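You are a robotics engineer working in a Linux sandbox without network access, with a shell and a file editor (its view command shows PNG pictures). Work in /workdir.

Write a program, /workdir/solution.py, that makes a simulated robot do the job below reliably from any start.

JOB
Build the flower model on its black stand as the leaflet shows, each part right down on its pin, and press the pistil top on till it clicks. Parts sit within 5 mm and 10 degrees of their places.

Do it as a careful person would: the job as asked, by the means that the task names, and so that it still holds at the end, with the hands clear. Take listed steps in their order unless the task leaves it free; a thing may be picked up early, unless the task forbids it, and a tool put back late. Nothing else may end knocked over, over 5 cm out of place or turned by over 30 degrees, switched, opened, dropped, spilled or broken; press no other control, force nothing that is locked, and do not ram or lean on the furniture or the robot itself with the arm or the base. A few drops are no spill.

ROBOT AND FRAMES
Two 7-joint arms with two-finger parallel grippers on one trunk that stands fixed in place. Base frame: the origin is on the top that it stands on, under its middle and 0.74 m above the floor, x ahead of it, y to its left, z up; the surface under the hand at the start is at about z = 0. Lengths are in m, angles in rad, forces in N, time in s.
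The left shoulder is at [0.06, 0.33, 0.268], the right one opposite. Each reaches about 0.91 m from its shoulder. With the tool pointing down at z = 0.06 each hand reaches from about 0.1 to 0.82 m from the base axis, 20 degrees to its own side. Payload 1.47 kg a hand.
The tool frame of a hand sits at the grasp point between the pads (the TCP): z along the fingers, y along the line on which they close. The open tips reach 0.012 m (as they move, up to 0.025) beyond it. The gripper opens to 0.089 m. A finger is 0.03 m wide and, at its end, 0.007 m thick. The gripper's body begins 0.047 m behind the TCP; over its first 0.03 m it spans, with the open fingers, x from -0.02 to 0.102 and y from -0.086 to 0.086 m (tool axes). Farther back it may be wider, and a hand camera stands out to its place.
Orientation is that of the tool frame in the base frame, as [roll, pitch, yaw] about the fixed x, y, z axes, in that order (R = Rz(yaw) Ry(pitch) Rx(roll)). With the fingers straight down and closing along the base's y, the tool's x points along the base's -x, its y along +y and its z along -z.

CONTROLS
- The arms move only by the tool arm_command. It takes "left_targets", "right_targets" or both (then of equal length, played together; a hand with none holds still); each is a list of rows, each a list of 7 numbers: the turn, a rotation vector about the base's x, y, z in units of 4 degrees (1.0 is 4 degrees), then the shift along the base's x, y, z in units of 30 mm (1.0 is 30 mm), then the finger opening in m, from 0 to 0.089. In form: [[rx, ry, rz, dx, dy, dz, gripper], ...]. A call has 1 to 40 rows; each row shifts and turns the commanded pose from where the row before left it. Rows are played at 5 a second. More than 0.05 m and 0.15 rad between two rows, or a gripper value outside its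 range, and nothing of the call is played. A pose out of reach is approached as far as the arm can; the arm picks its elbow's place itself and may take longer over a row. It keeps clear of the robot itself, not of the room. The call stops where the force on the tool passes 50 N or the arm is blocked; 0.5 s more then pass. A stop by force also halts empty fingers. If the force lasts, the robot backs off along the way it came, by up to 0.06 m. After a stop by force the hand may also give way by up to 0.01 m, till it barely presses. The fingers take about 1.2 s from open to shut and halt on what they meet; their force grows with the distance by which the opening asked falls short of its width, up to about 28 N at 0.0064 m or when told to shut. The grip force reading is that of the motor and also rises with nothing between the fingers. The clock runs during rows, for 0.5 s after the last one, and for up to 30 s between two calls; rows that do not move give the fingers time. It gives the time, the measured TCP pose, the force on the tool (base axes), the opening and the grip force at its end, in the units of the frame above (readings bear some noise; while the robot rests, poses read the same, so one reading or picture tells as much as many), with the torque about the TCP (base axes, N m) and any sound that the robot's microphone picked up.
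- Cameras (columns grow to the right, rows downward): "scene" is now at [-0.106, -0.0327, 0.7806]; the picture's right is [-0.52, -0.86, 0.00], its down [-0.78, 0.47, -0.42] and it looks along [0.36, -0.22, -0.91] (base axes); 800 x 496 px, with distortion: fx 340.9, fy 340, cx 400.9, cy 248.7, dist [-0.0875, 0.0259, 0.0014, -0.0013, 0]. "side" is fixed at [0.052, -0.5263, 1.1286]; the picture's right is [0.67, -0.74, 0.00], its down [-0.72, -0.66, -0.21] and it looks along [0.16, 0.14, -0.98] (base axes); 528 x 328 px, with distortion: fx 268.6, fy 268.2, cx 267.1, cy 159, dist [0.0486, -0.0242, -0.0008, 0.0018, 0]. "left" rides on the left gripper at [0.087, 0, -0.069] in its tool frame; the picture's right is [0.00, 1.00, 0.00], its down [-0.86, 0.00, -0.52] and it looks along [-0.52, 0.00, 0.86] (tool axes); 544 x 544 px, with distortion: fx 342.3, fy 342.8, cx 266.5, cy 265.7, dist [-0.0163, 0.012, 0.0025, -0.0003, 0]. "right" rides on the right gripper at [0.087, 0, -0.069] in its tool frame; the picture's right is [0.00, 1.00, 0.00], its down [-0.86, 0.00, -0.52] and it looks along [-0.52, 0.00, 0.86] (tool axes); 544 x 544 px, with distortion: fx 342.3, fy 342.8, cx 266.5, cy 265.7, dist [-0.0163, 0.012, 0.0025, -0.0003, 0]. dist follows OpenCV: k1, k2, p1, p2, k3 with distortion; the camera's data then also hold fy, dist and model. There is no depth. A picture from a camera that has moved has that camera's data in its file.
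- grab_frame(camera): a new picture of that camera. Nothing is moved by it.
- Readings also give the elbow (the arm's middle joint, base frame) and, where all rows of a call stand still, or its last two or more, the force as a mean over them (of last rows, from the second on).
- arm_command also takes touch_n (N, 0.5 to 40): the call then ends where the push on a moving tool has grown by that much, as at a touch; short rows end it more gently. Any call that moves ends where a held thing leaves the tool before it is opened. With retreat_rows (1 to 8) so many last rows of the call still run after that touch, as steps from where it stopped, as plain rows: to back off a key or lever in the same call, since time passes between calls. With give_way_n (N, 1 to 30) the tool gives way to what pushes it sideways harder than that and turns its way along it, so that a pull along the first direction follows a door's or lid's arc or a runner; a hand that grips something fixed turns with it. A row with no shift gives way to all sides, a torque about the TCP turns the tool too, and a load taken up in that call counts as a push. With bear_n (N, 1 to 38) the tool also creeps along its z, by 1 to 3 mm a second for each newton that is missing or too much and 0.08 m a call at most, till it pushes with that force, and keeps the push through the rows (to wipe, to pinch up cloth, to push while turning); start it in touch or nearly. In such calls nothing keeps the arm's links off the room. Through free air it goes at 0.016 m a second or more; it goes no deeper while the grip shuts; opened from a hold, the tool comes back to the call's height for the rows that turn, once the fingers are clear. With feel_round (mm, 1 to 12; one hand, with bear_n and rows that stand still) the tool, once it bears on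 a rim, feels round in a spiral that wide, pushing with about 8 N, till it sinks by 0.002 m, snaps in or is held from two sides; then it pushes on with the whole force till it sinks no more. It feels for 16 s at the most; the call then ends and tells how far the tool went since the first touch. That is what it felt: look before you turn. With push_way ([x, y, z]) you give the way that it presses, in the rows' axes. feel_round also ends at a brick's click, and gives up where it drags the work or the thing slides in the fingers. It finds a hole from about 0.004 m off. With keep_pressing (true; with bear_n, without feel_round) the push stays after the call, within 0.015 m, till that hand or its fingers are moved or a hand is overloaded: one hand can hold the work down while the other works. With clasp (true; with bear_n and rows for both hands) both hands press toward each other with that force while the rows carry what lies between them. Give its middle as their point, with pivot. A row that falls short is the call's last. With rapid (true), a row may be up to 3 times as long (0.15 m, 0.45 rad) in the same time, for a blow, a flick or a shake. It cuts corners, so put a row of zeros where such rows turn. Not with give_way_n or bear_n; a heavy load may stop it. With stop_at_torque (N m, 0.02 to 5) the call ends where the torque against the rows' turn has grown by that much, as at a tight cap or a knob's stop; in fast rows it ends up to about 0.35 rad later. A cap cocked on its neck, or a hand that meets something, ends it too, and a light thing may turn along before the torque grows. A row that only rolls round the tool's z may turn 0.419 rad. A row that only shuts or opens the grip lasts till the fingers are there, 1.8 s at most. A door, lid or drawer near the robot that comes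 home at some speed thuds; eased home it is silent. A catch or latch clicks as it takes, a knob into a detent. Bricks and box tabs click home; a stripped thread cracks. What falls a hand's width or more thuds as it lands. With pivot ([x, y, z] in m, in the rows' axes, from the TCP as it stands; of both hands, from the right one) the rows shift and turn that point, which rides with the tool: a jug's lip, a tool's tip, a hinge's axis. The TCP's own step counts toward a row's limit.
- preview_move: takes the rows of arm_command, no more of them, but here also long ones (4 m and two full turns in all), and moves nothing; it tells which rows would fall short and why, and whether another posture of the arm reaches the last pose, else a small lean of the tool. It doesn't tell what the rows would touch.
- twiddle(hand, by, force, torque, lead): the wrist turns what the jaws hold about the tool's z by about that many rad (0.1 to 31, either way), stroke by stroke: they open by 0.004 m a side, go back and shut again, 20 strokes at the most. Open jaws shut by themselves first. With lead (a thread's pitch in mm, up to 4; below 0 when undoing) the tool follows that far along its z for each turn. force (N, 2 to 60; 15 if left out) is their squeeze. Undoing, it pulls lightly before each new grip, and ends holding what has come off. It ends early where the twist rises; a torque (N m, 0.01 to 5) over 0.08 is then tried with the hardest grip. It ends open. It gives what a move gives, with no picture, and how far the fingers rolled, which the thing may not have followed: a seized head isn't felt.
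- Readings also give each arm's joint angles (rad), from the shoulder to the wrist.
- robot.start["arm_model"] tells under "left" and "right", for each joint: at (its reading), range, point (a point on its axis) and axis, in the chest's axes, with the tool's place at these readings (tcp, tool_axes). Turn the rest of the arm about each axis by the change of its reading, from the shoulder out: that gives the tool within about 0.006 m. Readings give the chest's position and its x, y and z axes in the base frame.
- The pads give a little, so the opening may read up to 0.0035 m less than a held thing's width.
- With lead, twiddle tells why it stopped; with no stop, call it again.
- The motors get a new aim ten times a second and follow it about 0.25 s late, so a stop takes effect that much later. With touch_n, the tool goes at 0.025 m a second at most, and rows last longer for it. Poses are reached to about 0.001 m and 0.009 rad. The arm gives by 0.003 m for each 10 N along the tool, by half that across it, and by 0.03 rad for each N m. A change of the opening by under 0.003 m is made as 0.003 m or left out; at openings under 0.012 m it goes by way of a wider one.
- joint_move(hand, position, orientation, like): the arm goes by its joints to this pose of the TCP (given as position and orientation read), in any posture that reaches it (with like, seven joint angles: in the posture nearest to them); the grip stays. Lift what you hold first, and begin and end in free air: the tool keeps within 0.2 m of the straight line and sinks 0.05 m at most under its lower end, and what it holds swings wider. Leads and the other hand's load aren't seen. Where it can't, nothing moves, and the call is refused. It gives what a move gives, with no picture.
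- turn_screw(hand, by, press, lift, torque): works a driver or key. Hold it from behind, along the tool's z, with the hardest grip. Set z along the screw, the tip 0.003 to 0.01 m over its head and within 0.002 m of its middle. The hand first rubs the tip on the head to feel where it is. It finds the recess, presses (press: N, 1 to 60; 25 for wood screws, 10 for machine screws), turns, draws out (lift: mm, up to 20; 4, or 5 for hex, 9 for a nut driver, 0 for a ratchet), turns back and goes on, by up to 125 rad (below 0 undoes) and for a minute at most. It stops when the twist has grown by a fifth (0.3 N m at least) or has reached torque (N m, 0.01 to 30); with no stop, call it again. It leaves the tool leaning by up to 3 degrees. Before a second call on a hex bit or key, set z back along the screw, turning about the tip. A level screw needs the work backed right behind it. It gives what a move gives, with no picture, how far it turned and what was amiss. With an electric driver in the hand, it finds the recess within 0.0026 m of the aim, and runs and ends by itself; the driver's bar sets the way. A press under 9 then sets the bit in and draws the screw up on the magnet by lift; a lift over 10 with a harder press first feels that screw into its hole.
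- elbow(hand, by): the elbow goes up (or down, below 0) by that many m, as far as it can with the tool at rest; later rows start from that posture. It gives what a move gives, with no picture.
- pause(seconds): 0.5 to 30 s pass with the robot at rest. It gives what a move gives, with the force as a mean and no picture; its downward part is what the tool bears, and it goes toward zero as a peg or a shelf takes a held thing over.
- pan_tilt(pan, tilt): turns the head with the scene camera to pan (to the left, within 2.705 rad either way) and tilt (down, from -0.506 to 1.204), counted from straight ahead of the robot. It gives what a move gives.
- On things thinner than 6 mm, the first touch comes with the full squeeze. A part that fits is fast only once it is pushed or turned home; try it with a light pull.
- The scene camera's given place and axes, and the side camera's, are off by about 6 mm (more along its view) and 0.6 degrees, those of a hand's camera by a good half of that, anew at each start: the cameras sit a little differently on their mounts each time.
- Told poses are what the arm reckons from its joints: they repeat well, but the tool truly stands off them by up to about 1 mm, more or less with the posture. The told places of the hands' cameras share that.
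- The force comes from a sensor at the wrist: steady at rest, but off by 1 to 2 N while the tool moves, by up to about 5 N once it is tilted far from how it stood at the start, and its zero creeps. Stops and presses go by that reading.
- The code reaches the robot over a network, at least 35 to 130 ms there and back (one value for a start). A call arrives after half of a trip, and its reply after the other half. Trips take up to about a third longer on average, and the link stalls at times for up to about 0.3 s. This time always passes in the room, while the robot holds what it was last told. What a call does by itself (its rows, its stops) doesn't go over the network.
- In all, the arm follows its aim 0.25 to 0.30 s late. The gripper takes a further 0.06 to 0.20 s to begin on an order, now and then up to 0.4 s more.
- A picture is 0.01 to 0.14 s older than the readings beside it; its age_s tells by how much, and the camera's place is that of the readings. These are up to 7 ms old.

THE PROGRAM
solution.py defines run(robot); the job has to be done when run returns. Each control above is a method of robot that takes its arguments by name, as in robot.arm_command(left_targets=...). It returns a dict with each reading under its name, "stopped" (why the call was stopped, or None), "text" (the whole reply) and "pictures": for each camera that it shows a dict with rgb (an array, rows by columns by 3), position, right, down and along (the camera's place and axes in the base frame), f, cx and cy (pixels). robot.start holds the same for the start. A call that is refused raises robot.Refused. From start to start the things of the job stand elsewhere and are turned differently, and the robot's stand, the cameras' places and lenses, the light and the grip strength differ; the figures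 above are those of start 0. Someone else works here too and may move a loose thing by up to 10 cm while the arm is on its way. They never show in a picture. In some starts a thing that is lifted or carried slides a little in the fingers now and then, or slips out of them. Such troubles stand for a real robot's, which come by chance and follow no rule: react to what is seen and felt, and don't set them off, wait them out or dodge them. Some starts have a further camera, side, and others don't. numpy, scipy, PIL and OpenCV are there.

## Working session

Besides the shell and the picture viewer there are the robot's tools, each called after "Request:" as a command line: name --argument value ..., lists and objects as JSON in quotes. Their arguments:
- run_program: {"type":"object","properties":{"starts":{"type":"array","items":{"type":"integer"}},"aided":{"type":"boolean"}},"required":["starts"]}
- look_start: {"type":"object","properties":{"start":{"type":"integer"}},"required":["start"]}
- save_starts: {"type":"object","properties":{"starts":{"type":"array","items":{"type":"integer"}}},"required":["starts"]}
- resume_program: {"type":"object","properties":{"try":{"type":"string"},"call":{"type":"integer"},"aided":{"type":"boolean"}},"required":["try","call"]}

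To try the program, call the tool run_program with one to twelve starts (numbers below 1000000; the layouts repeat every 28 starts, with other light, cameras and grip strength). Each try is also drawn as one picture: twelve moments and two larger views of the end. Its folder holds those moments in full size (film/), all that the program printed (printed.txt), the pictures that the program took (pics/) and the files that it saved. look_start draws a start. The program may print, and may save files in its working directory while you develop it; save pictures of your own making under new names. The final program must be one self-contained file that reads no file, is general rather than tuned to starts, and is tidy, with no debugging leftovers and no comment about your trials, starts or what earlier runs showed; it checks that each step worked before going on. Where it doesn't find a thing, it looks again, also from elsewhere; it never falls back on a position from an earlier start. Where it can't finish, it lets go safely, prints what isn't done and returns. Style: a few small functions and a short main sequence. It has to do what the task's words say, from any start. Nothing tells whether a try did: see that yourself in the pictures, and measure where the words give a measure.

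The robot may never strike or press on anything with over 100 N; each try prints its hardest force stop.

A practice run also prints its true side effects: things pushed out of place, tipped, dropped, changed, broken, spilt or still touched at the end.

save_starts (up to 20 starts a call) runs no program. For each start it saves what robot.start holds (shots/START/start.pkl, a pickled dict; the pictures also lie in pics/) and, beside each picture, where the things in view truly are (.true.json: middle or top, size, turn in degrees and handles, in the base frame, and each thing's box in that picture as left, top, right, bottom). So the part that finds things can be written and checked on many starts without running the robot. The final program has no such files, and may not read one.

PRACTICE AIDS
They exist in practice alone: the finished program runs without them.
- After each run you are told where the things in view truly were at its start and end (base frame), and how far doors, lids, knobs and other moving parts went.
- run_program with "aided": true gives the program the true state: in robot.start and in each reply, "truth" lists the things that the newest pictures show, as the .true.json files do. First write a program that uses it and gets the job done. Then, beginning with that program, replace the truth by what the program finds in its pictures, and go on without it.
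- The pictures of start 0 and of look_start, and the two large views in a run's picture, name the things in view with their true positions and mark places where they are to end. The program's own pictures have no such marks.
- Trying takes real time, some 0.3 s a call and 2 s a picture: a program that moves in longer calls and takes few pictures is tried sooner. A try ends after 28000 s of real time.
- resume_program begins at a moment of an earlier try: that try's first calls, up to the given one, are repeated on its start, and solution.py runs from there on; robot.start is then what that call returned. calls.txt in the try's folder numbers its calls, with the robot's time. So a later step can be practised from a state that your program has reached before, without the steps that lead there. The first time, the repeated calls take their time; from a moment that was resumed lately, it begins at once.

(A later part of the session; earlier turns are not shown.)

View /workdir/my/v.png

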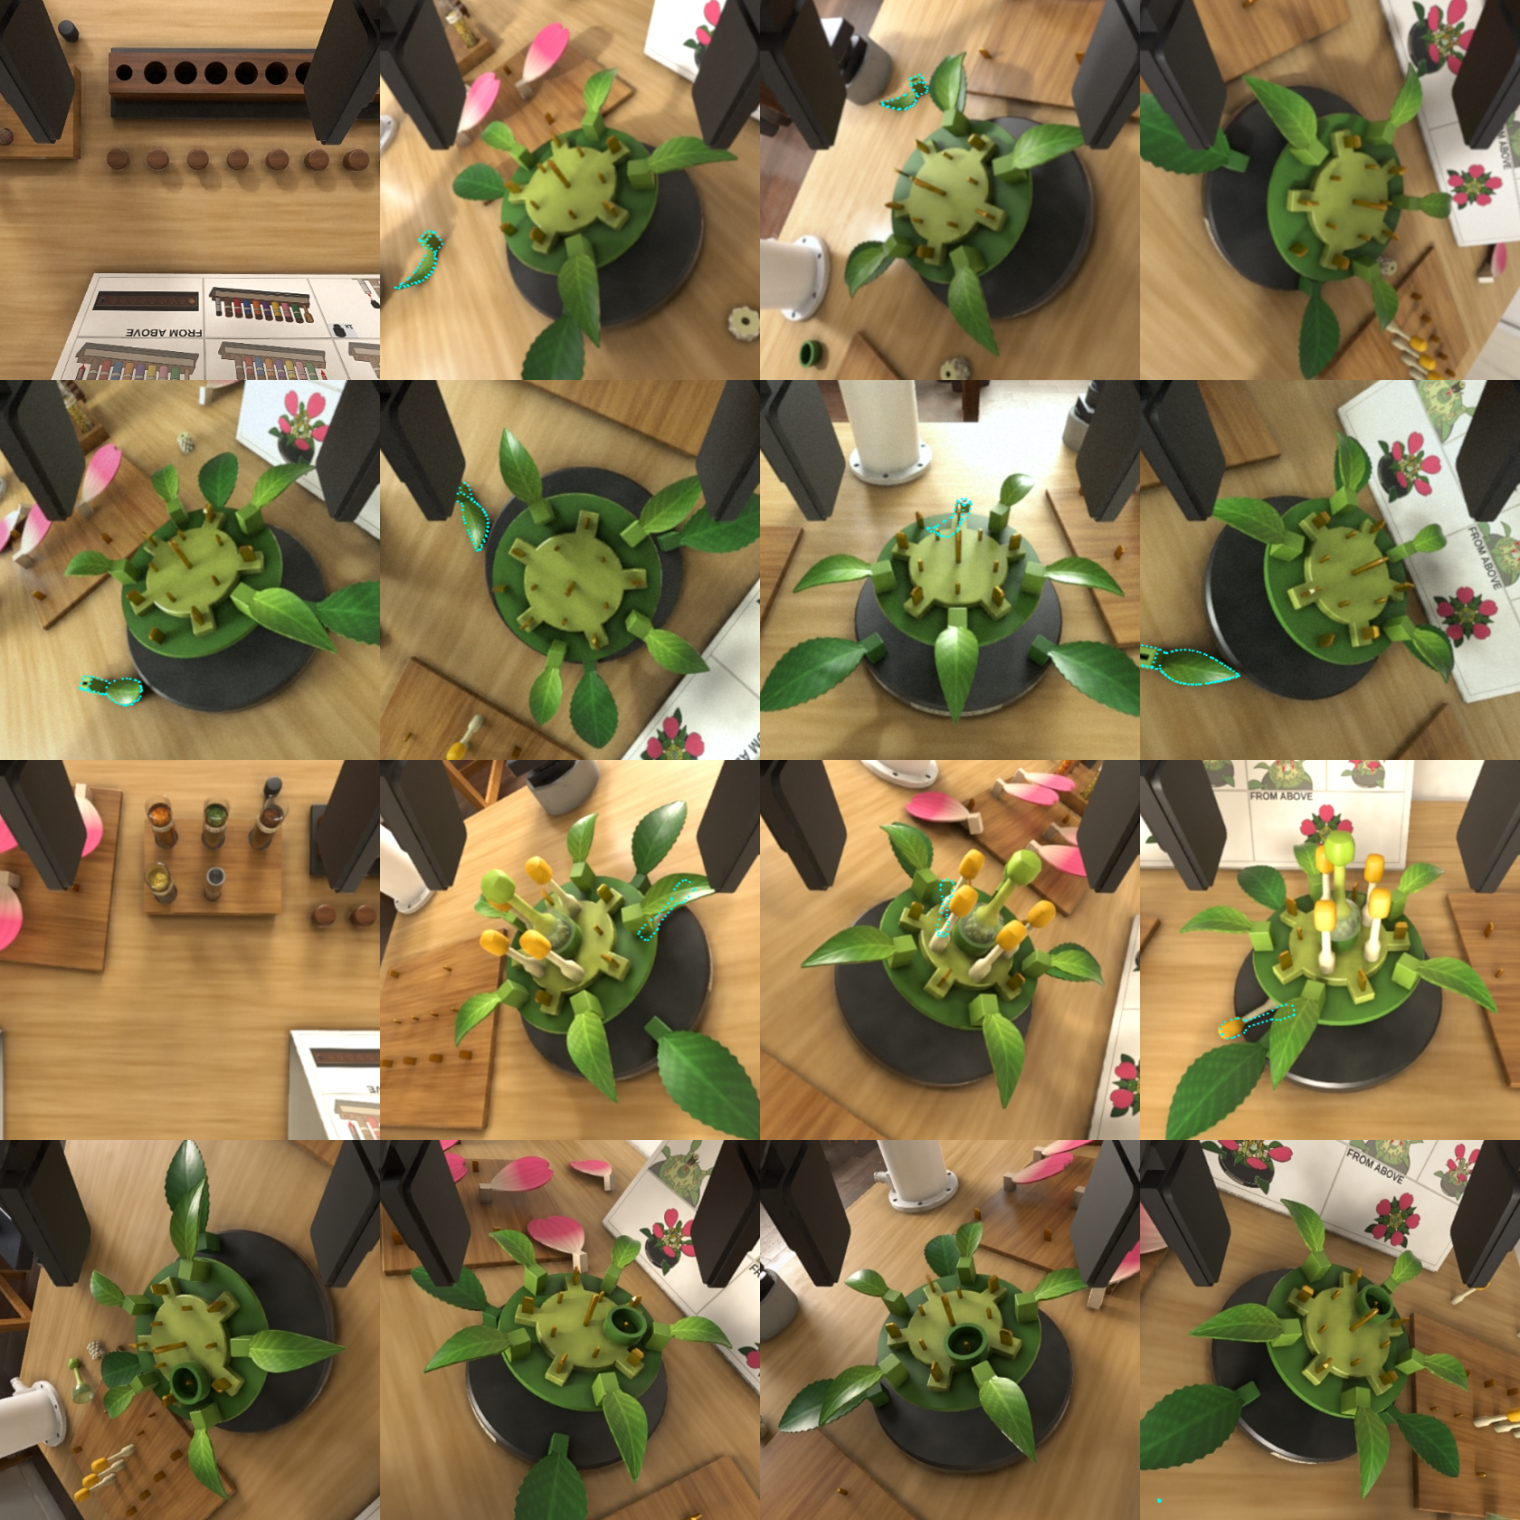

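```bash
cd /workdir; cat src/c_vision.py src/c_wsearch.py; sed -n 1,60p src/b_shapes.py; sed -n 100,160p src/b_shapes.py
```

```text
# ---------------------------------------------------------------- cameras

WIDE = 0.0888
MOUNT = shift(0.0867, 0, -0.0692) @ turn("y", -31.109 * DEG) @ turn("z", np.pi / 2)


def ramp(value, low, high):
    return np.clip((value - low) / (high - low), 0, 1)


def chroma(rgb):
    """Green over red and blue over green, as logarithms."""
    return np.diff(np.log(rgb.astype(np.float32) + 10), axis=-1)


def sample(image, pixels):
    """An image read between its pixels."""
    flat = np.resize(pixels.astype(np.float32), (pixels.size // 2048 + 1, 1024, 2))
    values = cv2.remap(image, flat, None, cv2.INTER_LINEAR, borderMode=cv2.BORDER_REPLICATE)
    return values.reshape(-1, *image.shape[2:])[:pixels.size // 2].reshape(pixels.shape[:-1] + image.shape[2:])


def hidden(points, triangles):
    """Which points lie behind one of the triangles; all in the camera's frame."""
    triangles = triangles[(triangles[:, :, 2] > 0.005).all(1)]
    rays, corners = points[:, :2] / points[:, 2:], triangles[:, :, :2] / triangles[:, :, 2:]
    normals = np.cross(triangles[:, 1] - triangles[:, 0], triangles[:, 2] - triangles[:, 0])
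    depth = (normals * triangles[:, 0]).sum(1)
    matter = (depth < -1e-16) & ((corners.max(1) > rays.min(0, initial=9))
                                 & (corners.min(1) < rays.max(0, initial=-9))).all(1)
    triangles, normals, depth = triangles[matter], normals[matter], depth[matter]
    walls = np.cross(triangles, np.roll(triangles, -1, 1)).astype(np.float32)
    i, j = np.nonzero((points.astype(np.float32) @ walls.transpose(1, 2, 0) < 0).all(0))
    behind = (1 - depth[j] / (points[i] * normals[j]).sum(1)) * points[i, 2] > 0.0006
    return np.bincount(i[behind], minlength=len(points)) > 0


class Camera:
    """A hand camera's own traits: its place on the tool and the colour in which it sees the table."""

    def __init__(self):
        self.mount, self.wood = MOUNT, np.array([-0.23, -0.43])

    def calibrate(self, views):
        """Finds both from pictures of the table that show the open fingers."""
        pixels = np.vstack([view.rgb[::4, ::4].reshape(-1, 3) for view in views])
        tint = chroma(pixels[(pixels[:, 0] > 120) & (pixels[:, 0] < 250)])
        self.wood = np.median(tint[(tint[:, 0] < -0.05) & (tint[:, 1] < -0.22)], axis=0)
        self.mount = MOUNT
        light = np.clip(np.percentile([view.rgb[..., 0] for view in views], 70, axis=0), 60, 130)
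        light = cv2.GaussianBlur(light.astype(np.float32), (0, 0), 1.5)
        points, _, normals = (each[::2] for each in views[0].finger_outline())
        steps = np.arange(-12, 13) * MM
        offsets = grid(steps, steps, 2 * steps)
        contrast = [(sample(light, pixels + 4 * normals) - sample(light, pixels - 4 * normals)).mean(1)
                    for pixels in (views[0].pixels(points - some[:, None]) for some in np.split(offsets, len(steps)))]
        self.mount = MOUNT @ pose(p=offsets[np.argmax(contrast)])
        for reach in (6, 5, 4, 3, 2, 1.5, 1.5):
            rows = []
            for view in views:
                points, pixels, normals = view.finger_outline()
                gaps, weights = view.edges(pixels, normals, reach)
                weights *= sample(view.rgb, pixels + (3 + reach) * normals)[:, 0] > 110
                slope = view.slope(points, normals)
                rows.append(np.c_[-slope, -np.cross(points, slope), np.ones(len(gaps)), gaps, weights / len(views)])
            prior = np.diag(0.2 / np.array([0.005] * 3 + [0.01] * 3 + [1]) ** 2)
            step = solve(np.vstack(rows), reach, prior, np.r_[untwist(inv(MOUNT) @ self.mount), 0])
            self.mount = self.mount @ twist(step)
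        for view in views:
            view.prepare()


class View:
    """One picture of a hand camera."""

    def __init__(self, camera, picture, position, opening):
        self.camera, self.rgb, self.dist = camera, picture["rgb"], picture["dist"]
        self.focal, self.middle = np.array([picture["f"], picture["fy"]]), np.array([picture["cx"], picture["cy"]])
        axes = Rotation.from_matrix(np.transpose([picture[name] for name in ("right", "down", "along")]))
        self.tool = pose(axes.as_matrix() @ MOUNT[:3, :3].T, position)
        self.opening, (self.fingers, self.body) = opening, gripper(opening)
        rgb = self.rgb.astype(np.float32) + 12
        total = rgb.sum(2, keepdims=True)
        features = cv2.GaussianBlur(np.dstack([np.sqrt(total / 400), 4 * np.diff(rgb) / total]), (0, 0), 0.6)
        self.features = (8000 * features).astype(np.int16)
        self.prepare()

    def prepare(self):
        """Rates each pixel's colour and marks the pixels that the hand doesn't cover."""
        rgb = cv2.GaussianBlur(self.rgb.astype(np.float32), (0, 0), 0.7)
        a, b = np.moveaxis(chroma(rgb) - self.camera.wood.astype(np.float32), -1, 0)
        lean = a - b * float(self.camera.wood[0] / self.camera.wood[1])
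        red, clipped = rgb[..., 0], ramp(rgb[..., 0], 240, 252)
        light = red / np.percentile(red[(np.abs(a) < 0.15) & (np.abs(b) < 0.15) | (red > 245)], 60)
        pink = ramp(-lean, 0.2, 0.5) * ramp(b, 0.1, 0.3)
        self.colours = {"green": ramp(lean, 0.08, 0.25) * ramp(a, 0.05, 0.15) * (1 - clipped), "pink": pink,
                        "yellow": ramp(-b, 0.25, 0.45) * ramp(a - 0.1 * clipped, 0.2, 0.1),
                        "pale": ramp(a + b, 0.1, 0.21) * ramp(a - b, 0.3, 0.2) * ramp(light, 0.45, 0.65),
                        "dark": ramp(light, 0.65, 0.45) * ramp(b, 0.1, 0.2),
                        "board": ramp(-a - b, 0.05, 0.25) * (1 - pink)}
        self.colours = {name: (255 * value).astype(np.uint8) for name, value in self.colours.items()}
        self.hand = apply(inv(self.camera.mount), np.vstack([self.fingers.triangles, self.body.triangles]))
        self.free = np.ones(rgb.shape[:2], np.uint8)
        for corners in self.pixels(self.hand):
            cv2.fillConvexPoly(self.free, corners.round().astype(np.int32), 0)
        self.free = cv2.erode(self.free, np.ones((5, 5), np.uint8), borderValue=0)

    def colour(self, names):
        """How much each pixel has one of some colours, from 0 to 1."""
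        return np.max([self.colours[name] for name in names], axis=0) / np.float32(255)

    @property
    def T(self):
        return self.tool @ self.camera.mount

    def pixels(self, points):
        """Where points of the camera's frame lie in the picture."""
        x, y = np.moveaxis(points[..., :2] / np.maximum(points[..., 2:], 0.005), -1, 0)
        k1, k2, p1, p2 = self.dist[:4]
        r = np.minimum(x * x + y * y, 2)
        k = 1 + k1 * r + k2 * r * r + 2 * p1 * y + 2 * p2 * x
        return np.stack([x * k + p2 * r, y * k + p1 * r], -1) * self.focal + self.middle

    def project(self, points):
        return self.pixels(apply(inv(self.T), points))

    def slope(self, points, normals):
        """How fast pixels move along their normals as the points move."""
        along = normals * self.focal / points[:, 2:]
        return np.c_[along, -(along * points[:, :2]).sum(1) / points[:, 2]]

    def outline(self, shape, T, cover=np.zeros((0, 3, 3)), creases=True):
        """Points on the visible edges of a shape (camera frame), their pixels and outward normals."""
        local = inv(self.T) @ T
        vertices = apply(local, shape.vertices)
        facing = ((shape.normals * (inv(local)[:3, 3] - shape.triangles[:, 0])).sum(1) > 0)[shape.neighbours]
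        drawn = (facing[:, 0] != facing[:, 1]) | (creases & shape.creases & facing[:, 0])
        drawn &= (vertices[shape.edges, 2] > 0.02).all(1)
        ends = vertices[shape.edges[drawn]]
        way = np.diff(self.pixels(ends), axis=1)[:, 0]
        length = np.r_[0, np.cumsum(np.minimum(norm(way), 600))]
        at = np.arange(1, length[-1], max(2.5, length[-1] / (600 + len(shape.faces) / 4)))
        k = np.searchsorted(length, at) - 1
        points = ends[k, 0] + ((at - length[k]) / np.diff(length)[k])[:, None] * (ends[k, 1] - ends[k, 0])
        pixels, normals = self.pixels(points), unit(way[k, ::-1] * (1, -1))
        outward = shape.normals[shape.neighbours[drawn][k]].sum(1) @ local[:3, :3].T
        normals *= np.where((self.slope(points, normals) * outward).sum(1) < 0, -1, 1)[:, None]
        seen = ((pixels > 4) & (pixels < np.array(self.rgb.shape[1::-1]) - 5)).all(1)
        beside = points + np.c_[0.3 * normals * points[:, 2:] / self.focal, np.zeros(len(k))]
        seen[seen] = ~hidden(beside[seen], np.vstack([vertices[shape.faces], cover]))
        return points[seen], pixels[seen], normals[seen]

    def finger_outline(self):
        points, pixels, normals = self.outline(self.fingers, self.tool, creases=False)
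        beside = points + np.c_[2 * normals * points[:, 2:] / self.focal, np.zeros(len(points))]
        outer = ~hidden(10 * beside, apply(inv(self.camera.mount), self.fingers.triangles))
        outer &= apply(self.camera.mount, points)[:, 2] > self.fingers.vertices[:, 2].max() - 0.036
        return points[outer], pixels[outer], normals[outer]

    def edges(self, pixels, normals, reach):
        """How far along each normal the likeliest edge lies, and how clear it is."""
        steps = np.arange(-reach - 1.5, reach + 1.6, 0.5)
        line = pixels[:, None] + normals[:, None] * steps[:, None]
        sideways = normals[:, None, ::-1] * (1, -1)
        profile = sample(self.features, np.array([line - sideways, line, line + sideways])).mean(0) / 8000
        strength, steps = norm(profile[:, 3:] - profile[:, :-3]) / 1.5, steps[1:-2] + 0.25
        peaks = (strength[:, 1:-1] >= strength[:, :-2]) & (strength[:, 1:-1] > strength[:, 2:])
        worth = peaks * np.sqrt(strength[:, 1:-1]) * np.exp(-0.5 * (steps[1:-1] / (0.8 * reach)) ** 2)
        k = worth.argmax(1) + 1
        before, best, after = (strength[np.arange(len(k)), k + d] for d in (-1, 0, 1))
        gaps = steps[k] + 0.25 * np.clip((before - after) / (before - 2 * best + after - 1e-9), -1, 1)
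        return gaps, np.minimum(best / 0.06, 1) ** 2 * peaks.any(1)


def solve(rows, reach, prior, offset):
    """A robust least-squares step; rows hold slopes, gap and weight."""
    slopes, gaps, weights = rows[:, :-2], rows[:, -2], rows[:, -1]
    step = np.zeros(slopes.shape[1])
    for _ in range(6):
        w = weights / (1 + ((gaps - slopes @ step) / max(0.4, reach / 4)) ** 2)
        step = np.linalg.solve(slopes.T @ (slopes * w[:, None]) + prior, slopes.T @ (w * gaps) - prior @ offset)
    return step


def best_views(views, point, count=5):
    """The views that show a point from nearest."""
    local = [apply(inv(view.T), [point]) for view in views]
    ring = grid([-0.02, 0, 0.02], [-0.02, 0, 0.02], [0])
    worth = [sample(view.free, view.pixels(p + ring)).mean() ** 2 / norm(p[0]) for view, p in zip(views, local)]
    return [views[i] for i in np.argsort(worth)[::-1][:count] if worth[i] > 0.4]


class Sight:
    """Some views together with what may hide a thing in them."""

    def __init__(self, views, others=()):
        self.views = views
        triangles = [apply(thing.T, thing.shape.triangles) for thing in others]
        self.covers = [np.vstack([view.hand] + [apply(inv(view.T), each) for each in triangles]) for view in views]

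    def rows(self, shape, T, reach, frame=pose()):
        """How each edge point asks a shape to shift and turn in a frame."""
        rows = [np.zeros((0, 8))]
        for view, cover in zip(self.views, self.covers):
            points, pixels, normals = view.outline(shape, T, cover)
            eye = inv(frame) @ view.T
            slope = view.slope(points, normals) @ eye[:3, :3].T
            rows.append(np.c_[slope, np.cross(apply(eye, points), slope),
                              np.transpose(view.edges(pixels, normals, reach))])
        return np.vstack(rows)

    def fit(self, shape, T, reaches=(5, 3, 2, 1.5), spread=(0.01,) * 3 + (0.3,) * 3, frame=None):
        """Fits a shape's edges to the pictures. `spread` is how far it may well stand off T."""
        frame = pose(p=apply(T, [shape.centre])[0]) if frame is None else frame
        prior, offset = np.diag(1 / np.square(spread)), np.zeros(6)
        for reach in reaches:
            step = solve(self.rows(shape, T, reach, frame), reach, prior, offset)
            T, offset = frame @ twist(step) @ inv(frame) @ T, offset + step
            frame = frame @ pose(p=step[:3])
        return T

    def support(self, shape, T):
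        """The share of a shape's visible edges that the pictures bear out."""
        rows = self.rows(shape, T, 2)
        return (rows[:, -1] * np.exp(-(rows[:, -2] / 0.9) ** 2)).sum() / (len(rows) + 10)


# ---------------------------------------------------------------- finding things

COLOURS = {"petal": "pink", "stamen": "yellow", "leaf": "green", "sepal": "green", "pistil": "green",
           "cup": "green", "core": "pale"}
SHOWS = {"left board": set(), "right board": set(), "stand": {"green", "dark", "pale"}, "leaf": {"green"},
         "sepal": {"green"}, "petal": {"pink", "pale"}, "stamen": {"yellow", "pale"}}
USUAL_TILT = {"petal": 42, "stamen": 5, "leaf": 85, "sepal": 90, "pistil": 112, "cup": 25, "core": 100}
FLAT = (0.01, 0.01, 0.0005, 0.002, 0.002, 0.2)
LEVEL = (0.01, 0.01, 0.01, 0.001, 0.001, 0.3)
NEARLY = (0.002, 0.002, 0.001, 0.02, 0.02, 0.05)
ON_PIN = (0.0005, 0.0005, 0.005, 0.05, 0.05, 0.05)
SURE, CELL = 0.35, 0.004
TABLE = grid(np.arange(-0.06, 0.68, CELL), np.arange(-1.05, 0.8, CELL), [0]).reshape(185, -1, 3)


def colour_field(views, points, names, known=()):
    """How well the pictures agree that points have one of the colours: from -1 (not) to 1."""
    total, count, points = np.zeros(points.shape[:-1]), 0.5, points.astype(np.float32)
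    for view in views:
        rating = (2 * view.colour(names) - 1) * view.free
        for thing in known:
            for solid in thing.shape.solids if thing.loose or SHOWS.get(thing.kind, {*names}) & {*names} else ():
                corners = apply(inv(view.T) @ thing.T, solid[0])
                if corners[:, 2].min() > 0.02:
                    outline = cv2.convexHull(view.pixels(corners).round().astype(np.int32))
                    cv2.fillConvexPoly(rating, outline, 0)
                    cv2.polylines(rating, [outline], True, 0, 2)
        values = sample(np.dstack([rating, view.free]), view.project(points))
        total, count = total + values[..., 0], count + values[..., 1]
    return (total / count).astype(np.float32)


def circle(radius, x=0, y=0):
    a = np.arange(24) * np.pi / 12
    return np.c_[x + radius * np.cos(a), y + radius * np.sin(a)]


def rectangle(x0, x1, y0, y1):
    return np.array([(x0, y0), (x1, y0), (x1, y1), (x0, y1)])


def stand_out(image, outline, yaw=0.0, width=3):
    """How much an outline (mm), set on each cell of a top view, differs from what is around it."""
    cells = apply(turn("z", yaw), np.c_[outline, 0 * outline[:, 0]])[:, 1::-1] * MM / CELL
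    half = int(np.abs(cells).max()) + width + 2
< truncated lines 275-325 >
...found


def pale_samples(kind):
    """Which of a part's surface samples are cream and not of its main colour."""
    x, _, z = SHAPES[kind].samples.T
    return {"petal": x < 0.042, "stamen": z < 0.044}.get(kind, x > 1)


def colours(kind):
    return [COLOURS[kind], "pale"][:1 + pale_samples(kind).any()]


def attitudes(kind):
    """Rotations that cover all ways in which a part may lie."""
    if kind in BLADED:
        tilts = [(k * 2.39996, np.arccos(1 - k / 54.5)) for k in range(110)]
    else:
        tilts = [(0, tilt * DEG) for tilt in ((0, 90) if kind == "core" else (0, 70, 80, 90, 98, 110, 180))]
    angles = [(*tilt, yaw * DEG) for tilt in tilts for yaw in range(0, 360, 15 if kind in BLADED or tilt[1] else 360)]
    return Rotation.from_euler("zyz", angles).as_matrix()


def likelihood(kind, R):
    return np.where(R[..., 2, 2] > np.cos(USUAL_TILT[kind] * DEG), 1, 0.8)


def guesses(kind, views, spot, floor, known, count):
    """The poses near a spot, resting at the height `floor`, that cover most of a part's colours in the pictures."""
    shape, pale, step, random = SHAPES[kind], pale_samples(kind), 0.0025, np.random.default_rng(0)
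    anchor = shape.samples[~pale].mean(0)
    reach = norm(shape.vertices - anchor).max() + 0.022
    cells = grid(*np.array([np.arange(-reach, reach, step)] * 2) + spot[:2, None], floor + np.arange(40) * step)
    size = np.r_[np.full(2, len(np.arange(-reach, reach, step))), 40]
    strides = np.array([size[1] * size[2], size[2], 1])
    field = np.concatenate([colour_field(views, cells, [colour], known) for colour in colours(kind)])
    looks = unit(np.array([view.T[:3, 3] for view in views]) - spot)

    def rate(R, places, samples, offsets=np.zeros((1, 3))):
        across = np.swapaxes(R, 1, 2)
        points = (shape.samples[:samples] - anchor) @ across + places[:, None] - cells[0]
        shown = np.maximum(shape.sample_normals[:samples] @ across @ looks.T, 0).mean(-1).astype(np.float32)
        index = np.clip((points / step).round().astype(int), 0, size - 1) @ strides + len(cells) * pale[:samples]
        return np.array([(field.take(index + jump, mode="clip") * shown).mean(1)
                         for jump in (offsets / step).round().astype(int) @ strides]) * likelihood(kind, R)

    def resting(R):
        return floor - ((shape.vertices - anchor) @ R[:, 2].T).min(0)

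    R = attitudes(kind)
    places = np.c_[np.tile(spot[:2], (len(R), 1)), resting(R)]
    offsets = grid(np.arange(-3, 4) * 0.005, np.arange(-3, 4) * 0.005, [0, BOARD_TOP])
    scores = rate(R, places, 80, offsets)
    places, scores = places + offsets[scores.argmax(0)], scores.max(0)
    marks = ((shape.samples[:20] * (1 if kind in BLADED else (0, 0, 1))) - anchor) @ np.swapaxes(R, 1, 2) + places[:, None]
    found, least = [], max(0, 0.5 * scores.max())
    while len(found) < count and scores.max() > least:
        i = scores.argmax()
        scores[norm(marks - marks[i]).mean(1) < 0.2 * shape.radius] = -1
        best, place = R[i], places[i]
        for scale in (1, 0.7, 0.4):
            steps = random.normal(0, scale, (100, 6)) * (np.arange(100) > 0)[:, None]
            turns, moved = Rotation.from_rotvec(0.1 * steps[:, 3:]).as_matrix() @ best, place + 0.002 * steps[:, :3]
            moved[:, 2] = np.clip(moved[:, 2], resting(turns), resting(turns) + BOARD_TOP)
            k = rate(turns, moved, 250)[0].argmax()
            best, place = turns[k], moved[k]
        found.append(pose(best, place) @ pose(p=-anchor))
    return found


def colour_share(thing, sight, offset=-1.5):
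    """How much a part's colours show along its outline, some pixels outside or inside it."""
    values = [0.0]
    for view, cover in zip(sight.views, sight.covers):
        _, pixels, normals = view.outline(thing.shape, thing.T, cover, creases=False)
        shares = [sample(view.colours[name], pixels + offset * normals) / 255 for name in colours(thing.kind)]
        values += list(sum(shares))
    return np.mean(values)


def rating(thing, sight):
    """How well a part's edges and colours agree with the pictures, from 0 to 1."""
    contrast = colour_share(thing, sight) - colour_share(thing, sight, 4)
    return sight.support(thing.shape, thing.T) * (0.5 * ramp(contrast, 0, 0.15) + 0.5 * ramp(contrast, 0, 0.7))


def levelled(T):
    """The pose without its tilt, or with its axis level if it lies."""
    axis = T[:3, 2]
    aim = np.array([0, 0, np.sign(axis[2])]) if abs(axis[2]) > 0.7 else unit(axis * (1, 1, 0))
    return pose(Rotation.align_vectors(aim, axis)[0].as_matrix() @ T[:3, :3], T[:3, 3])


def refine(kind, sight, T, base):
    """A part fitted from a first guess, with its rating as `worth`. It has to lie on the table or on `base`."""
    shape = SHAPES[kind]
    fits = [(Thing(kind, sight.fit(shape, T)), 1)]
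    if kind in ("cup", "core"):
        middle = pose(p=shape.centre)
        fits.append((Thing(kind, sight.fit(shape, levelled(T @ middle) @ inv(middle), spread=LEVEL)), 1.15))
    for thing, bonus in fits:
        lowest = thing.points[:, 2].min()
        aloft = min(lowest - BOARD_TOP, base.query(thing.points[::8])[0].min()) if lowest > 0.013 else 0
        thing.worth = (bonus * rating(thing, sight) * likelihood(kind, thing.T)
                       * ramp(lowest, -0.008, -0.002) * ramp(aloft, 0.02, 0.003))
    return max((thing for thing, _ in fits), key=lambda thing: thing.worth)


def find_part(kind, views, spot, floor, known, hints=()):
    """The best fit of a part that lies near a spot, at about the height `floor`."""
    near = [thing for thing in known if norm(thing.centre - spot) < thing.shape.radius + 0.12]
    sight = Sight(best_views(views, spot), near)
    starts = list(hints) + (guesses(kind, sight.views, spot, floor, near, 7) if sight.views else [])
    base = cKDTree(np.vstack([[spot * (1, 1, 0)]] + [thing.points[::4] for thing in near if not thing.loose]))
    return max((refine(kind, sight, T, base) for T in starts), key=lambda thing: thing.worth, default=Thing(kind, pose(p=spot)))


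def find_parts(views, known, wanted, area=TABLE):
    """Finds as many as it can of the wanted parts (a list of kinds) on a level area, the likeliest spots first."""
    found, spots, floor = [], area.reshape(-1, 3) + (0, 0, 0.02), area[0, 0, 2]
    for colour, heights, radius in (("pink", range(20, 62, 7), 27), ("yellow", (8, 18, 60, 66), 7),
                                    ("green", range(8, 45, 5), 14), ("pale", (14, 22, 32), 10)):
        kinds, offers = [kind for kind in wanted if COLOURS[kind] == colour], []
        if not kinds:
            continue
        tops = [colour_field(views, area + (0, 0, z * MM), [colour], known + found) for z in heights]
        if radius > 10:
            lure = 1.5 * cv2.GaussianBlur(ramp(np.max(tops, axis=0), 0, 0.6), (0, 0), radius / 10).ravel()
        else:
            lure = np.max([np.minimum(stand_out(top, circle(radius), width=1 + radius // 5), 1.5 * top + 0.7)
                           for top in tops], axis=0).ravel()
        for _ in range(len(kinds) + 10):
            sure = [thing for thing in offers if thing.worth > SURE]
            if lure.max() < 0.3 or not lacking(kinds, sure):
                break
            spot = spots[lure.argmax()]
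            lure[norm(spots - spot) < 0.018] = 0
            thing = max((find_part(kind, views, spot, floor, known + found + sure) for kind in sorted(set(kinds))),
                        key=lambda thing: thing.worth)
            if thing.worth > 0.2:
                offers.append(thing)
            if thing.worth > SURE:
                lure[cKDTree(thing.points[:, :2]).query(spots[:, :2], distance_upper_bound=0.01)[0] < 1] = 0
        found += choose(offers, kinds, found)
    return found


def choose(offers, wanted, found=()):
    """The best of some fits, as many as are wanted of each kind and no two in one place."""
    chosen = []
    for thing in sorted(offers, key=lambda thing: -thing.worth):
        if thing.kind in lacking(wanted, chosen) and not any(overlap(thing, other) for other in [*found, *chosen]):
            chosen.append(thing)
    return chosen


def lacking(wanted, found):
    return list((Counter(wanted) - Counter(thing.kind for thing in found)).elements())


def overlap(one, other):
    return (cKDTree(other.points).query(one.points, distance_upper_bound=0.004)[0] < 1).mean() > 0.25


# ---------------------------------------------------------------- shapes

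def loft(rings):
    """A closed solid (vertices, triangles) through rings of points given in mm."""
    rings = np.array(rings, float) * MM
    count, n = rings.shape[:2]
    a, i = np.arange((count - 1) * n), np.arange(n)
    b, j, top = a - a % n + (a + 1) % n, (i + 1) % n, (count - 1) * n
    return (np.vstack([*rings, rings[0].mean(0), rings[-1].mean(0)]),
            np.vstack([np.c_[a, b, b + n], np.c_[a, b + n, a + n], np.c_[j, i, np.full(n, count * n)],
                       np.c_[i + top, j + top, np.full(n, count * n + 1)]]))


def lathe(profile, n=20):
    a = np.arange(n) * 2 * np.pi / n
    return loft([np.c_[r * np.cos(a), r * np.sin(a), np.full(n, z)] for r, z in profile])


def block(*levels):
    """A stack of rectangles, each as x from, x to, y from, y to, z."""
    return loft([[(x1, y1, z), (x0, y1, z), (x0, y0, z), (x1, y0, z)] for x0, x1, y0, y1, z in levels])


def box(length, width, height):
    return block(*[(-length / 2, length / 2, -width / 2, width / 2, z) for z in (0, height)])


def blade(rows, notch=0.0, thickness=1.75):
    """A leaf-like sheet; rows hold x, z, half width and how far the rims curl up."""
    curve, along = CubicSpline(np.linspace(0, 1, len(rows)), rows), np.linspace(0, 1, 13)
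    across = np.array([-1, -0.6, 0, 0.6, 1, 1, 0.6, 0, -0.6, -1])
    rings = []
    for (x, z, width, curl), slope in zip(curve(along), curve(along, 1)):
        lift = np.repeat([-0.5, 0.5], 5) * thickness + curl * across ** 2
        dx, dz = unit(slope[:2])
        rings.append(np.c_[x - dz * lift, max(width, 0.2) * across, z + dx * lift])
    rings[-1][across == 0, 0] -= notch
    return loft(rings)


def placed(T, solid):
    return apply(T, solid[0]), solid[1]


class Shape:
    """A mesh with its edges and with points spread over its surface."""

    def __init__(self, solids, spacing=0.002):
        self.solids, first = solids, np.cumsum([0] + [len(vertices) for vertices, _ in solids])
        self.vertices = np.vstack([vertices for vertices, _ in solids])
        self.faces = np.vstack([faces + offset for (_, faces), offset in zip(solids, first)])
        self.triangles = corners = self.vertices[self.faces]
        normals = np.cross(corners[:, 1] - corners[:, 0], corners[:, 2] - corners[:, 0])
        self.normals, self.area = unit(normals), norm(normals).sum() / 2
        sides = np.sort(self.faces[:, [0, 1, 1, 2, 2, 0]].reshape(-1, 2), axis=1)
        order = np.lexsort(sides.T)
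        self.edges, self.neighbours = sides[order[::2]], (order // 3).reshape(-1, 2)
        self.creases = self.normals[self.neighbours].prod(1).sum(1) < 0.6
SEATS = {"leaf": spokes(88.2, 19.2, (128, 232)), "sepal": spokes(61.1, 71.3, range(36, 360, 72)),
         "cup": spokes(0, 78.8, [0]), "core": spokes(0, 81.8, [0]), "pistil": spokes(0, 96.4, [0]),
         "stamen": spokes(31, 78.8, range(36, 360, 72)), "petal": spokes(49, 78.8, range(0, 360, 72))}
SHAPES = {
    "stand": Shape([lathe([(100, 0), (100, 15.8), (97.2, 18.6)], 60), lathe([(8, 18.6), (8, 64.5)], 8),
                    lathe([(65, 64.3), (71.2, 68), (70.5, 71.3)], 60), lathe([(40.5, 71.3), (40.5, 78.8)], 40),
                    lathe([(2.35, 78.8), (2.35, 113.3), (1, 115.8)], 8)]
                   + [placed(T, box(20, 15, 7.5)) for T in spokes(47.5, 71.3, range(0, 360, 72))]
                   + [placed(T, FLAT_PIN) for T in SEATS["leaf"] + SEATS["sepal"] + SEATS["petal"]]
                   + [placed(T, ROUND_PIN) for T in SEATS["stamen"]], 0.0025),
    "left board": board([(x, y) for x in (-100, 15.5) for y in (-83.5, 0, 83.5)], []),
    "right board": board([(47, y) for y in (-98.5, -49, 0, 49, 98.5)] + [(-90, -89)],
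                         [(-10, y) for y in (-52, -13, 26, 65, 104)] + [(-71.5, 36)]),
    "column": Shape([lathe([(64, 0), (64, 12), (48, 14), (48, 260)], 16),
                     block((-105, -40, -20, 20, 15), (-105, -40, -20, 20, 70))], 0.004),
    "trunk": Shape([lathe([(51, 0), (51, 15), (36, 30), (36, 85)], 16), lathe([(20, 105), (20, 400)], 8),
                    block((-110, 76, -29, 29, 85), (-110, 76, -29, 29, 106))], 0.004),
    "leaflet": Shape([LEAFLET], 0.005),
    "spices": Shape([box(122, 172, 30), placed(shift(-0.102, 0.075), lathe([(10, 0), (10, 22)], 8)),
                     block((-84, 11, 128, 500, 0), (-84, 11, 128, 500, 70)),
                     placed(shift(0.208, 0.315), LEAFLET)]
                    + [placed(shift(x * MM, y * MM), lathe([(14, 30), (14, 107)], 10))
                       for x, y in ((-32, 58), (-32, 0), (-32, -58), (35, -58), (35, 0))], 0.004),
    "leaf": Shape([box(15.4, 12.3, 21.1), blade([
        (6.9, 20.4, 3.8, 0.4), (16.8, 26.0, 12.8, 0.7), (27.5, 30.5, 19.1, 1.7), (39.0, 33.7, 22.3, 2.4),
        (51.0, 35.1, 22.1, 2.5), (63.2, 34.3, 18.3, 1.8), (75.7, 31.3, 11.6, 1.1), (88.0, 26.5, 1.6, 0.6)])]),
    "sepal": Shape([box(15.5, 12.3, 21.3), blade([
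        (7.0, 20.5, 4.1, 0.7), (13.8, 25.0, 9.4, 1.0), (21.5, 28.0, 12.1, 2.0), (30.0, 29.1, 12.3, 2.9),
        (38.8, 28.1, 10.3, 3.1), (47.5, 25.4, 7.2, 2.4), (56.0, 21.6, 3.8, 1.2), (63.8, 17.5, 0.5, 0)])]),
    "petal": Shape([box(15.8, 12.5, 23.2), blade([
        (8.2, 21.7, 7.4, 1.1), (18.9, 26.2, 19.7, 1.3), (30.7, 31.4, 29.2, 1.4), (43.0, 37.0, 36.0, 1.3),
        (55.7, 42.5, 39.2, 1.2), (68.5, 47.4, 37.8, 1.3), (81.0, 50.6, 30.0, 1.9), (91.2, 51.6, 13.8, 2.9)], 2.2)]),
    "cup": Shape([lathe([(14.9, 0), (16.5, 14.4), (13, 14.4), (13, 3)], 24)]),
    "core": Shape([lathe([(2.6, 12), (2.6, 0), (8.5, 0), (9.5, 2.5), (9.5, 21.7), (8.5, 24.2),
                          (2.6, 24.2), (2.6, 12.1)])]),
    "pistil": Shape([lathe([(16.5, 0), (15.3, 5.5), (11.9, 13.5), (9.3, 15), (8.7, 18.5), (5.2, 23.3), (3.9, 31.3),
                            (3.6, 55.9), (9.1, 61.1), (9.5, 67.6), (6.9, 73.9)])]),
    "stamen": Shape([lathe([(5.8, 0), (5.9, 14), (3.1, 20.4), (2.7, 43), (6.2, 46.3), (6.9, 48.6), (7.4, 57.4),
                            (6.3, 62.2), (3, 64)], 16)])}
BLADED = ("leaf", "sepal", "petal")


class Thing:
    """Something of a known shape at a pose."""

    def __init__(self, kind, T):
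        self.kind, self.T, self.shape = kind, T, SHAPES[kind]
        self.worth, self.tries, self.seat, self.raised, self.clicked = 0.0, 0, None, 0.0, False

    @property
    def loose(self):
        return self.kind in SEATS and self.seat is None

    @property
    def centre(self):
        return apply(self.T, [self.shape.centre])[0]

    @property
    def points(self):
        return apply(self.T, self.shape.points)
```

```bash
cd /workdir; awk '($1>=388 && $1<=430) || ($1>=477 && $1<=508)' runs/026_start1/log.txt | cut -c1-170 | grep -v "on pin\|  stand\|REFUSED"; awk '($1>=371 && $1<=405)' runs/026_start11/log.txt | cut -c1-170 | grep -v "on pin\|  stand\|REFUSED"; echo; awk '($1>=295 && $1<=600)' runs/026_start13/log.txt | cut -c1-170 | grep -v "on pin\|  stand\|REFUSED\|before\|grip\|held" | head -70
```

```text
388 787 petal aside [0.39, 0.04, 0.04] l w78+11 tip[47, -6, 30] lean 3/25 to [0.53, 0.3]
395 805   inspect petal 2 0.68 moved [0.5 0.7 0.5] tilt 2
395 805   plan l w78+11 tip[47, -6, 30] lean 2/25 to [0.53, 0.3]
398 814   before 0.67 0.79 [-0.  0.2 -0.1][-0.  0. -0.1] v398
401 820   grip 77.9 open 75.9 F[-0.2  0.1  0.2] 
404 824   held 0.52 [0.3 0.1 -0.2][0.6 0.1 -0.5] open 75.9 v404
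412 833   held 0.52 [0.2 0.4 -0.8][-0.2 -0.8 -0.5] open 75.9 v412
414 842   down [0.6 -0.2 -0.3][0.1 -0.1 -0.1] open 75.9 F[ 0.1 -0.1  2.4] 
422 853   inspect petal 2 0.18 moved [ 13.2  -1.9 -30.9] tilt 31
430 868   inspect petal 4 0.06 moved [ 10.9  -2.7 -28. ] tilt 154
430 868 TROUBLE a petal is no longer where it was
477 935 survey [317.6 -121.6  0. ][0.  0. -0.8] pet81 pet72 pet70 pet67 pet65 sta56 cor54 cup53 sta53 sta53 sta52 pis49 sta48 sep36
477 935 petal aside [0.28, 0.04, 0.04] r w78+11 tip[48, -5, 35] lean 14/16 to [0.53, -0.48]
482 967   inspect petal 2 0.48 moved [0.  1.2 1.3] tilt 3
482 967   plan r w78+11 tip[47, -6, 32] lean 14/16 to [0.53, -0.48]
486 979   before 0.64 0.91 [-0.2 0.2 0. ][0.4 -0.2 0.2] v486
489 985   grip 77.9 open 75.9 F[ 1.4 -0.2 -1. ] 
492 990   held 0.61 [-0.8 -0.9 0.3][0.5 0.8 0.7] open 75.9 v492
495 998   held 0.55 [0.1 -0. -0. ][-0.  0.6 0.3] open 75.9 v495
497 1006   down [1.1 0. 1.1][0.1 -0.1 -0. ] open 75.9 F[ 1.1 -0.1 -0.8] stop
504 1020   DEVIATION [-0.45, 0.0, 0.45, -0.0, -0.02, 0.0, 0.01] [-0.1, 0.02, -0.2, 2.31, 0.15, 0.61, -2.5]
505 1020   inspect petal 2 0.08 moved [  9.6  -0.3 -30.3] tilt 34
508 1026   inspect petal 3 0.06 moved [ 13.6  12.  -18.7] tilt 157
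508 1026 TROUBLE a petal is no longer where it was
371 728   inspect core 2 0.6 moved [-0.3  0.3 -0.4] tilt 0
371 728 petal aside [0.31, -0.04, 0.04] l w78+11 tip[64, -5, 30] lean 3/25 to [0.51, 0.11]
377 747   inspect petal 2 0.66 moved [0.1 0.1 0.1] tilt 2
377 747   plan l w78+11 tip[67, -7, 30] lean 2/25 to [0.51, 0.11]
380 757   before 0.66 0.82 [0.1 0.1 -0.1][0.3 -0.  0.1] v380
383 764   grip 77.9 open 76.4 F[0.1 0.1 0.4] 
386 768   held 0.57 [-0.3 0.1 -1.4][-0. -0.6 0.6] open 76.4 v386
388 770   held 0.62 [0.6 -0.5 -1.2][-0.2 -0.7 0. ] open 76.4 v388
390 779   down [0.3 -0.2 -1.2][-0.3 -0.1 -0.2] open 76.4 F[1.  0.4 2.7] 
399 790   inspect petal 2 0.12 moved [ 10.5   2.6 -30.9] tilt 32
403 799   DEVIATION [0.34, 0.01, -0.34, -0.0, -0.01, 0.01, 0.0] [-0.52, -0.02, 0.99, 2.77, -1.3, -0.68, 0.75]
405 800   inspect petal 4 0.09 moved [ 11.6   0.1 -28.5] tilt 32
405 800 TROUBLE a petal is no longer where it was

295 562   to sepal [-19. -58.] lean 12
297 566   try [0. 0.]
301 575   slid 1.0 off [-0.1 -0. ] open 24.8 F[-0.4  0.2  0.7] stop
306 580 sepal sideways [0.31, 0.2, 0.01] l w5+11 tip[15, 9, 28] lean 22/76 to [0.3, 0.1]
314 603   inspect sepal 2 0.6 moved [ 0.2 -1.2 -0.3] tilt 82
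314 603   plan l w5+11 tip[15, 9, 28] lean 20/76 to [0.3, 0.1]
331 643   BLACKLIST [-0.47, -0.42, 1.78, 2.8, 1.61, -0.92, -1.72]
332 643   BLACKLIST [-0.44, -0.39, 1.7, 2.8, 1.65, -0.92, -1.71]
340 672   DEVIATION [-0.26, -0.2, -0.03, 0.02, 0.05, 0.3, 0.08] [-0.84, 1.81, 2.47, 2.82, 1.44, -0.76, -1.52]
349 684   BLACKLIST [-0.4, -0.09, 2.32, 2.96, 1.78, -1.18, -1.74]
352 686   BLACKLIST [-0.39, -0.21, 2.35, 2.95, 1.74, -1.17, -1.76]
356 689   BLACKLIST [-0.32, -0.2, 2.24, 2.96, 1.79, -1.15, -1.65]
356 689 TROUBLE the left arm doesn't take that way
358 691 TROUBLE no free way for the left arm
360 723 TROUBLE no free way for the left arm
362 755 TROUBLE no free way for the left arm
371 824   down [-0.3 2.7 1.2][-0.1 0.2 -0.3] open 4.0 F[-0.7  0.2  1.4] stop
374 829 sepal direct [0.5, -0.28, 0.01] r w72+11 tip[28, -3, 15] lean 28/48 to [0.3, 0.1]
383 851   inspect sepal 2 0.64 moved [ 0.2 -0.6 -3.1] tilt 79
383 851 sepal sideways [0.5, -0.28, 0.01] l w5+11 tip[15, 9, 28] lean 23/76 to [0.3, 0.1]
392 876   inspect sepal 2 0.58 moved [-0.1 -0.2  0.4] tilt 80
392 876   plan l w5+11 tip[15, 9, 28] lean 24/76 to [0.3, 0.1]
416 911   DEVIATION [0.34, 0.01, -0.32, -0.0, -0.01, 0.01, 0.01] [-0.75, -0.02, 1.28, 1.36, -1.17, 2.65, -2.79]
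421 924   down [0.5 2.2 1. ][0.1 -0.2 0.2] open 4.0 F[-0.1  0.7  0.9] stop
424 930 sepal sideways [0.56, 0.36, 0.01] l w5+11 tip[15, 9, 28] lean 23/76 to [0.3, 0.1]
430 954   inspect sepal 2 0.64 moved [-0.2  0.2 -2.6] tilt 77
430 954   plan l w5+11 tip[15, 9, 28] lean 23/76 to [0.3, 0.1]
441 977   SLID? 0.65 [-2.9 1.7 2.4][0.9 5.1 7.8] 130
449 999   down [0.3 2.6 1.4][0.2 0. -0.1] open 4.0 F[-0.8  0.3  0.6] stop
452 1004 sepal direct [0.5, -0.28, 0.01] r w72+11 tip[28, -3, 15] lean 28/48 to [0.3, 0.1]
462 1025   inspect sepal 2 0.63 moved [-0.2  0.1 -3.3] tilt 79
462 1025 sepal sideways [0.5, -0.28, 0.01] l w5+11 tip[15, 9, 28] lean 23/76 to [0.3, 0.1]
471 1048   inspect sepal 2 0.55 moved [-0.1 -0.2  0.6] tilt 81
471 1048   plan l w5+11 tip[15, 9, 28] lean 23/76 to [0.3, 0.1]
483 1070   SLID? 0.68 [-2.4 -0.8 2.5][-2.6 4.8 2.4] 130
496 1086   BLACKLIST [-0.81, -0.07, 1.29, 1.39, -1.25, 2.76, -2.9]
501 1097   down [0.4 2.9 0.9][0. -0.1 -0. ] open 4.0 F[-0.7  0.3  0.8] stop
504 1103 sepal sideways [0.56, 0.36, 0.01] l w5+11 tip[15, 9, 28] lean 23/76 to [0.3, 0.1]
510 1130   inspect sepal 2 0.63 moved [ 0.3  0.3 -2.3] tilt 77
510 1130   plan l w5+11 tip[15, 9, 28] lean 23/76 to [0.3, 0.1]
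521 1154   SLID? 0.63 [-2.2 -1.2 1.5][-2.3 2.8 4.6] 131
527 1184   DEVIATION [0.44, 0.75, -0.38, 0.01, -0.31, -0.74, 0.04] [-0.37, -1.15, 1.37, 2.84, 1.77, -0.55, -1.94]
531 1184   BLACKLIST [0.04, -0.42, 1.09, 2.85, 1.53, -1.27, -1.89]
538 1207   BLACKLIST [-0.32, -0.66, 1.59, 2.79, 1.86, -1.19, -1.98]
540 1207   BLACKLIST [-0.24, -0.6, 1.49, 2.79, 1.92, -1.24, -1.95]
541 1207   BLACKLIST [-0.29, -0.6, 1.56, 2.8, 1.8, -1.21, -1.93]
545 1207   BLACKLIST [-0.34, -0.67, 1.6, 2.8, 1.78, -1.23, -1.95]
545 1207 TROUBLE the left arm doesn't take that way
553 1245   down [0.1 2.3 0.9][0. -0.2 0.2] open 4.0 F[-0.5  0.2  0.5] stop
556 1251 sepal direct [0.5, -0.28, 0.01] r w72+6 tip[28, -3, 15] lean 28/48 to [0.3, 0.1]
566 1273   inspect sepal 2 0.63 moved [ 0.5 -1.5 -2.9] tilt 79
566 1273 sepal sideways [0.5, -0.28, 0.01] l w5+11 tip[15, 9, 28] lean 23/76 to [0.3, 0.1]
576 1298   inspect sepal 2 0.56 moved [ 0.  -0.3  0.6] tilt 82
576 1298 petal aside [0.25, 0.26, 0.04] l w13+11 tip[-13, 0, 8] lean 2/32 to [0.56, 0.33]
581 1308   inspect petal 2 0.56 moved [-0.1  0.1 -0.3] tilt 2
581 1308   plan l w13+11 tip[-13, 0, 8] lean 2/32 to [0.56, 0.33]
```

```bash
cd /workdir; grep -h -i "refus" runs/026_start13/calls.txt | cut -c1-260 | sed 's/^[0-9 .:s]*//' | cut -c1-200 | sort | uniq -c | sort -rn | head -5; sed -n 325,335p runs/026_start13/calls.txt | cut -c1-250; grep -h BLACKLIST runs/02*/log.txt | wc -l; ls dev/
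```

```text
325 663.9 s joint_move
326 665.4 s joint_move
327 667.9 s joint_move
328 669.4 s joint_move
329 670.5 s joint_move
330 671.5 s joint_move
331 680.2 s joint_move
332 681.5 s joint_move
333 683.0 s joint_move
334 684.1 s joint_move
335 686.0 s joint_move
20
ba.py
build.sh
chk_cal.py
crop.py
ed.py
exp1.py
exp10.py
exp11.py
exp12.py
exp13.py
exp14.py
exp2.py
exp3.py
exp4.py
exp5.py
exp6.py
exp7.py
exp8.py
exp9.py
fake.py
fit2.py
fit_blade.py
fit_finger.py
fit_round.py
fit_stand.py
geo.py
lib.py
mont.py
mv.py
pins.py
plot.py
pm.py
sum.py
t1.py
t10.py
t11.py
t12.py
t13.py
t14.py
t15.py
t16.py
t17.py
t18.py
t19.py
t2.py
t20.py
t21.py
t22.py
t23.py
t24.py
t25.py
t26.py
t27.py
t28.py
t28b.py
t29.py
t3.py
t30.py
t31.py
t32.py
t33.py
t34.py
t4.py
t5.py
t6.py
t7.py
t7b.py
t8.py
t9.py
v.py
xcommon.py
xlib.py
xlog.py
zoom.py
```

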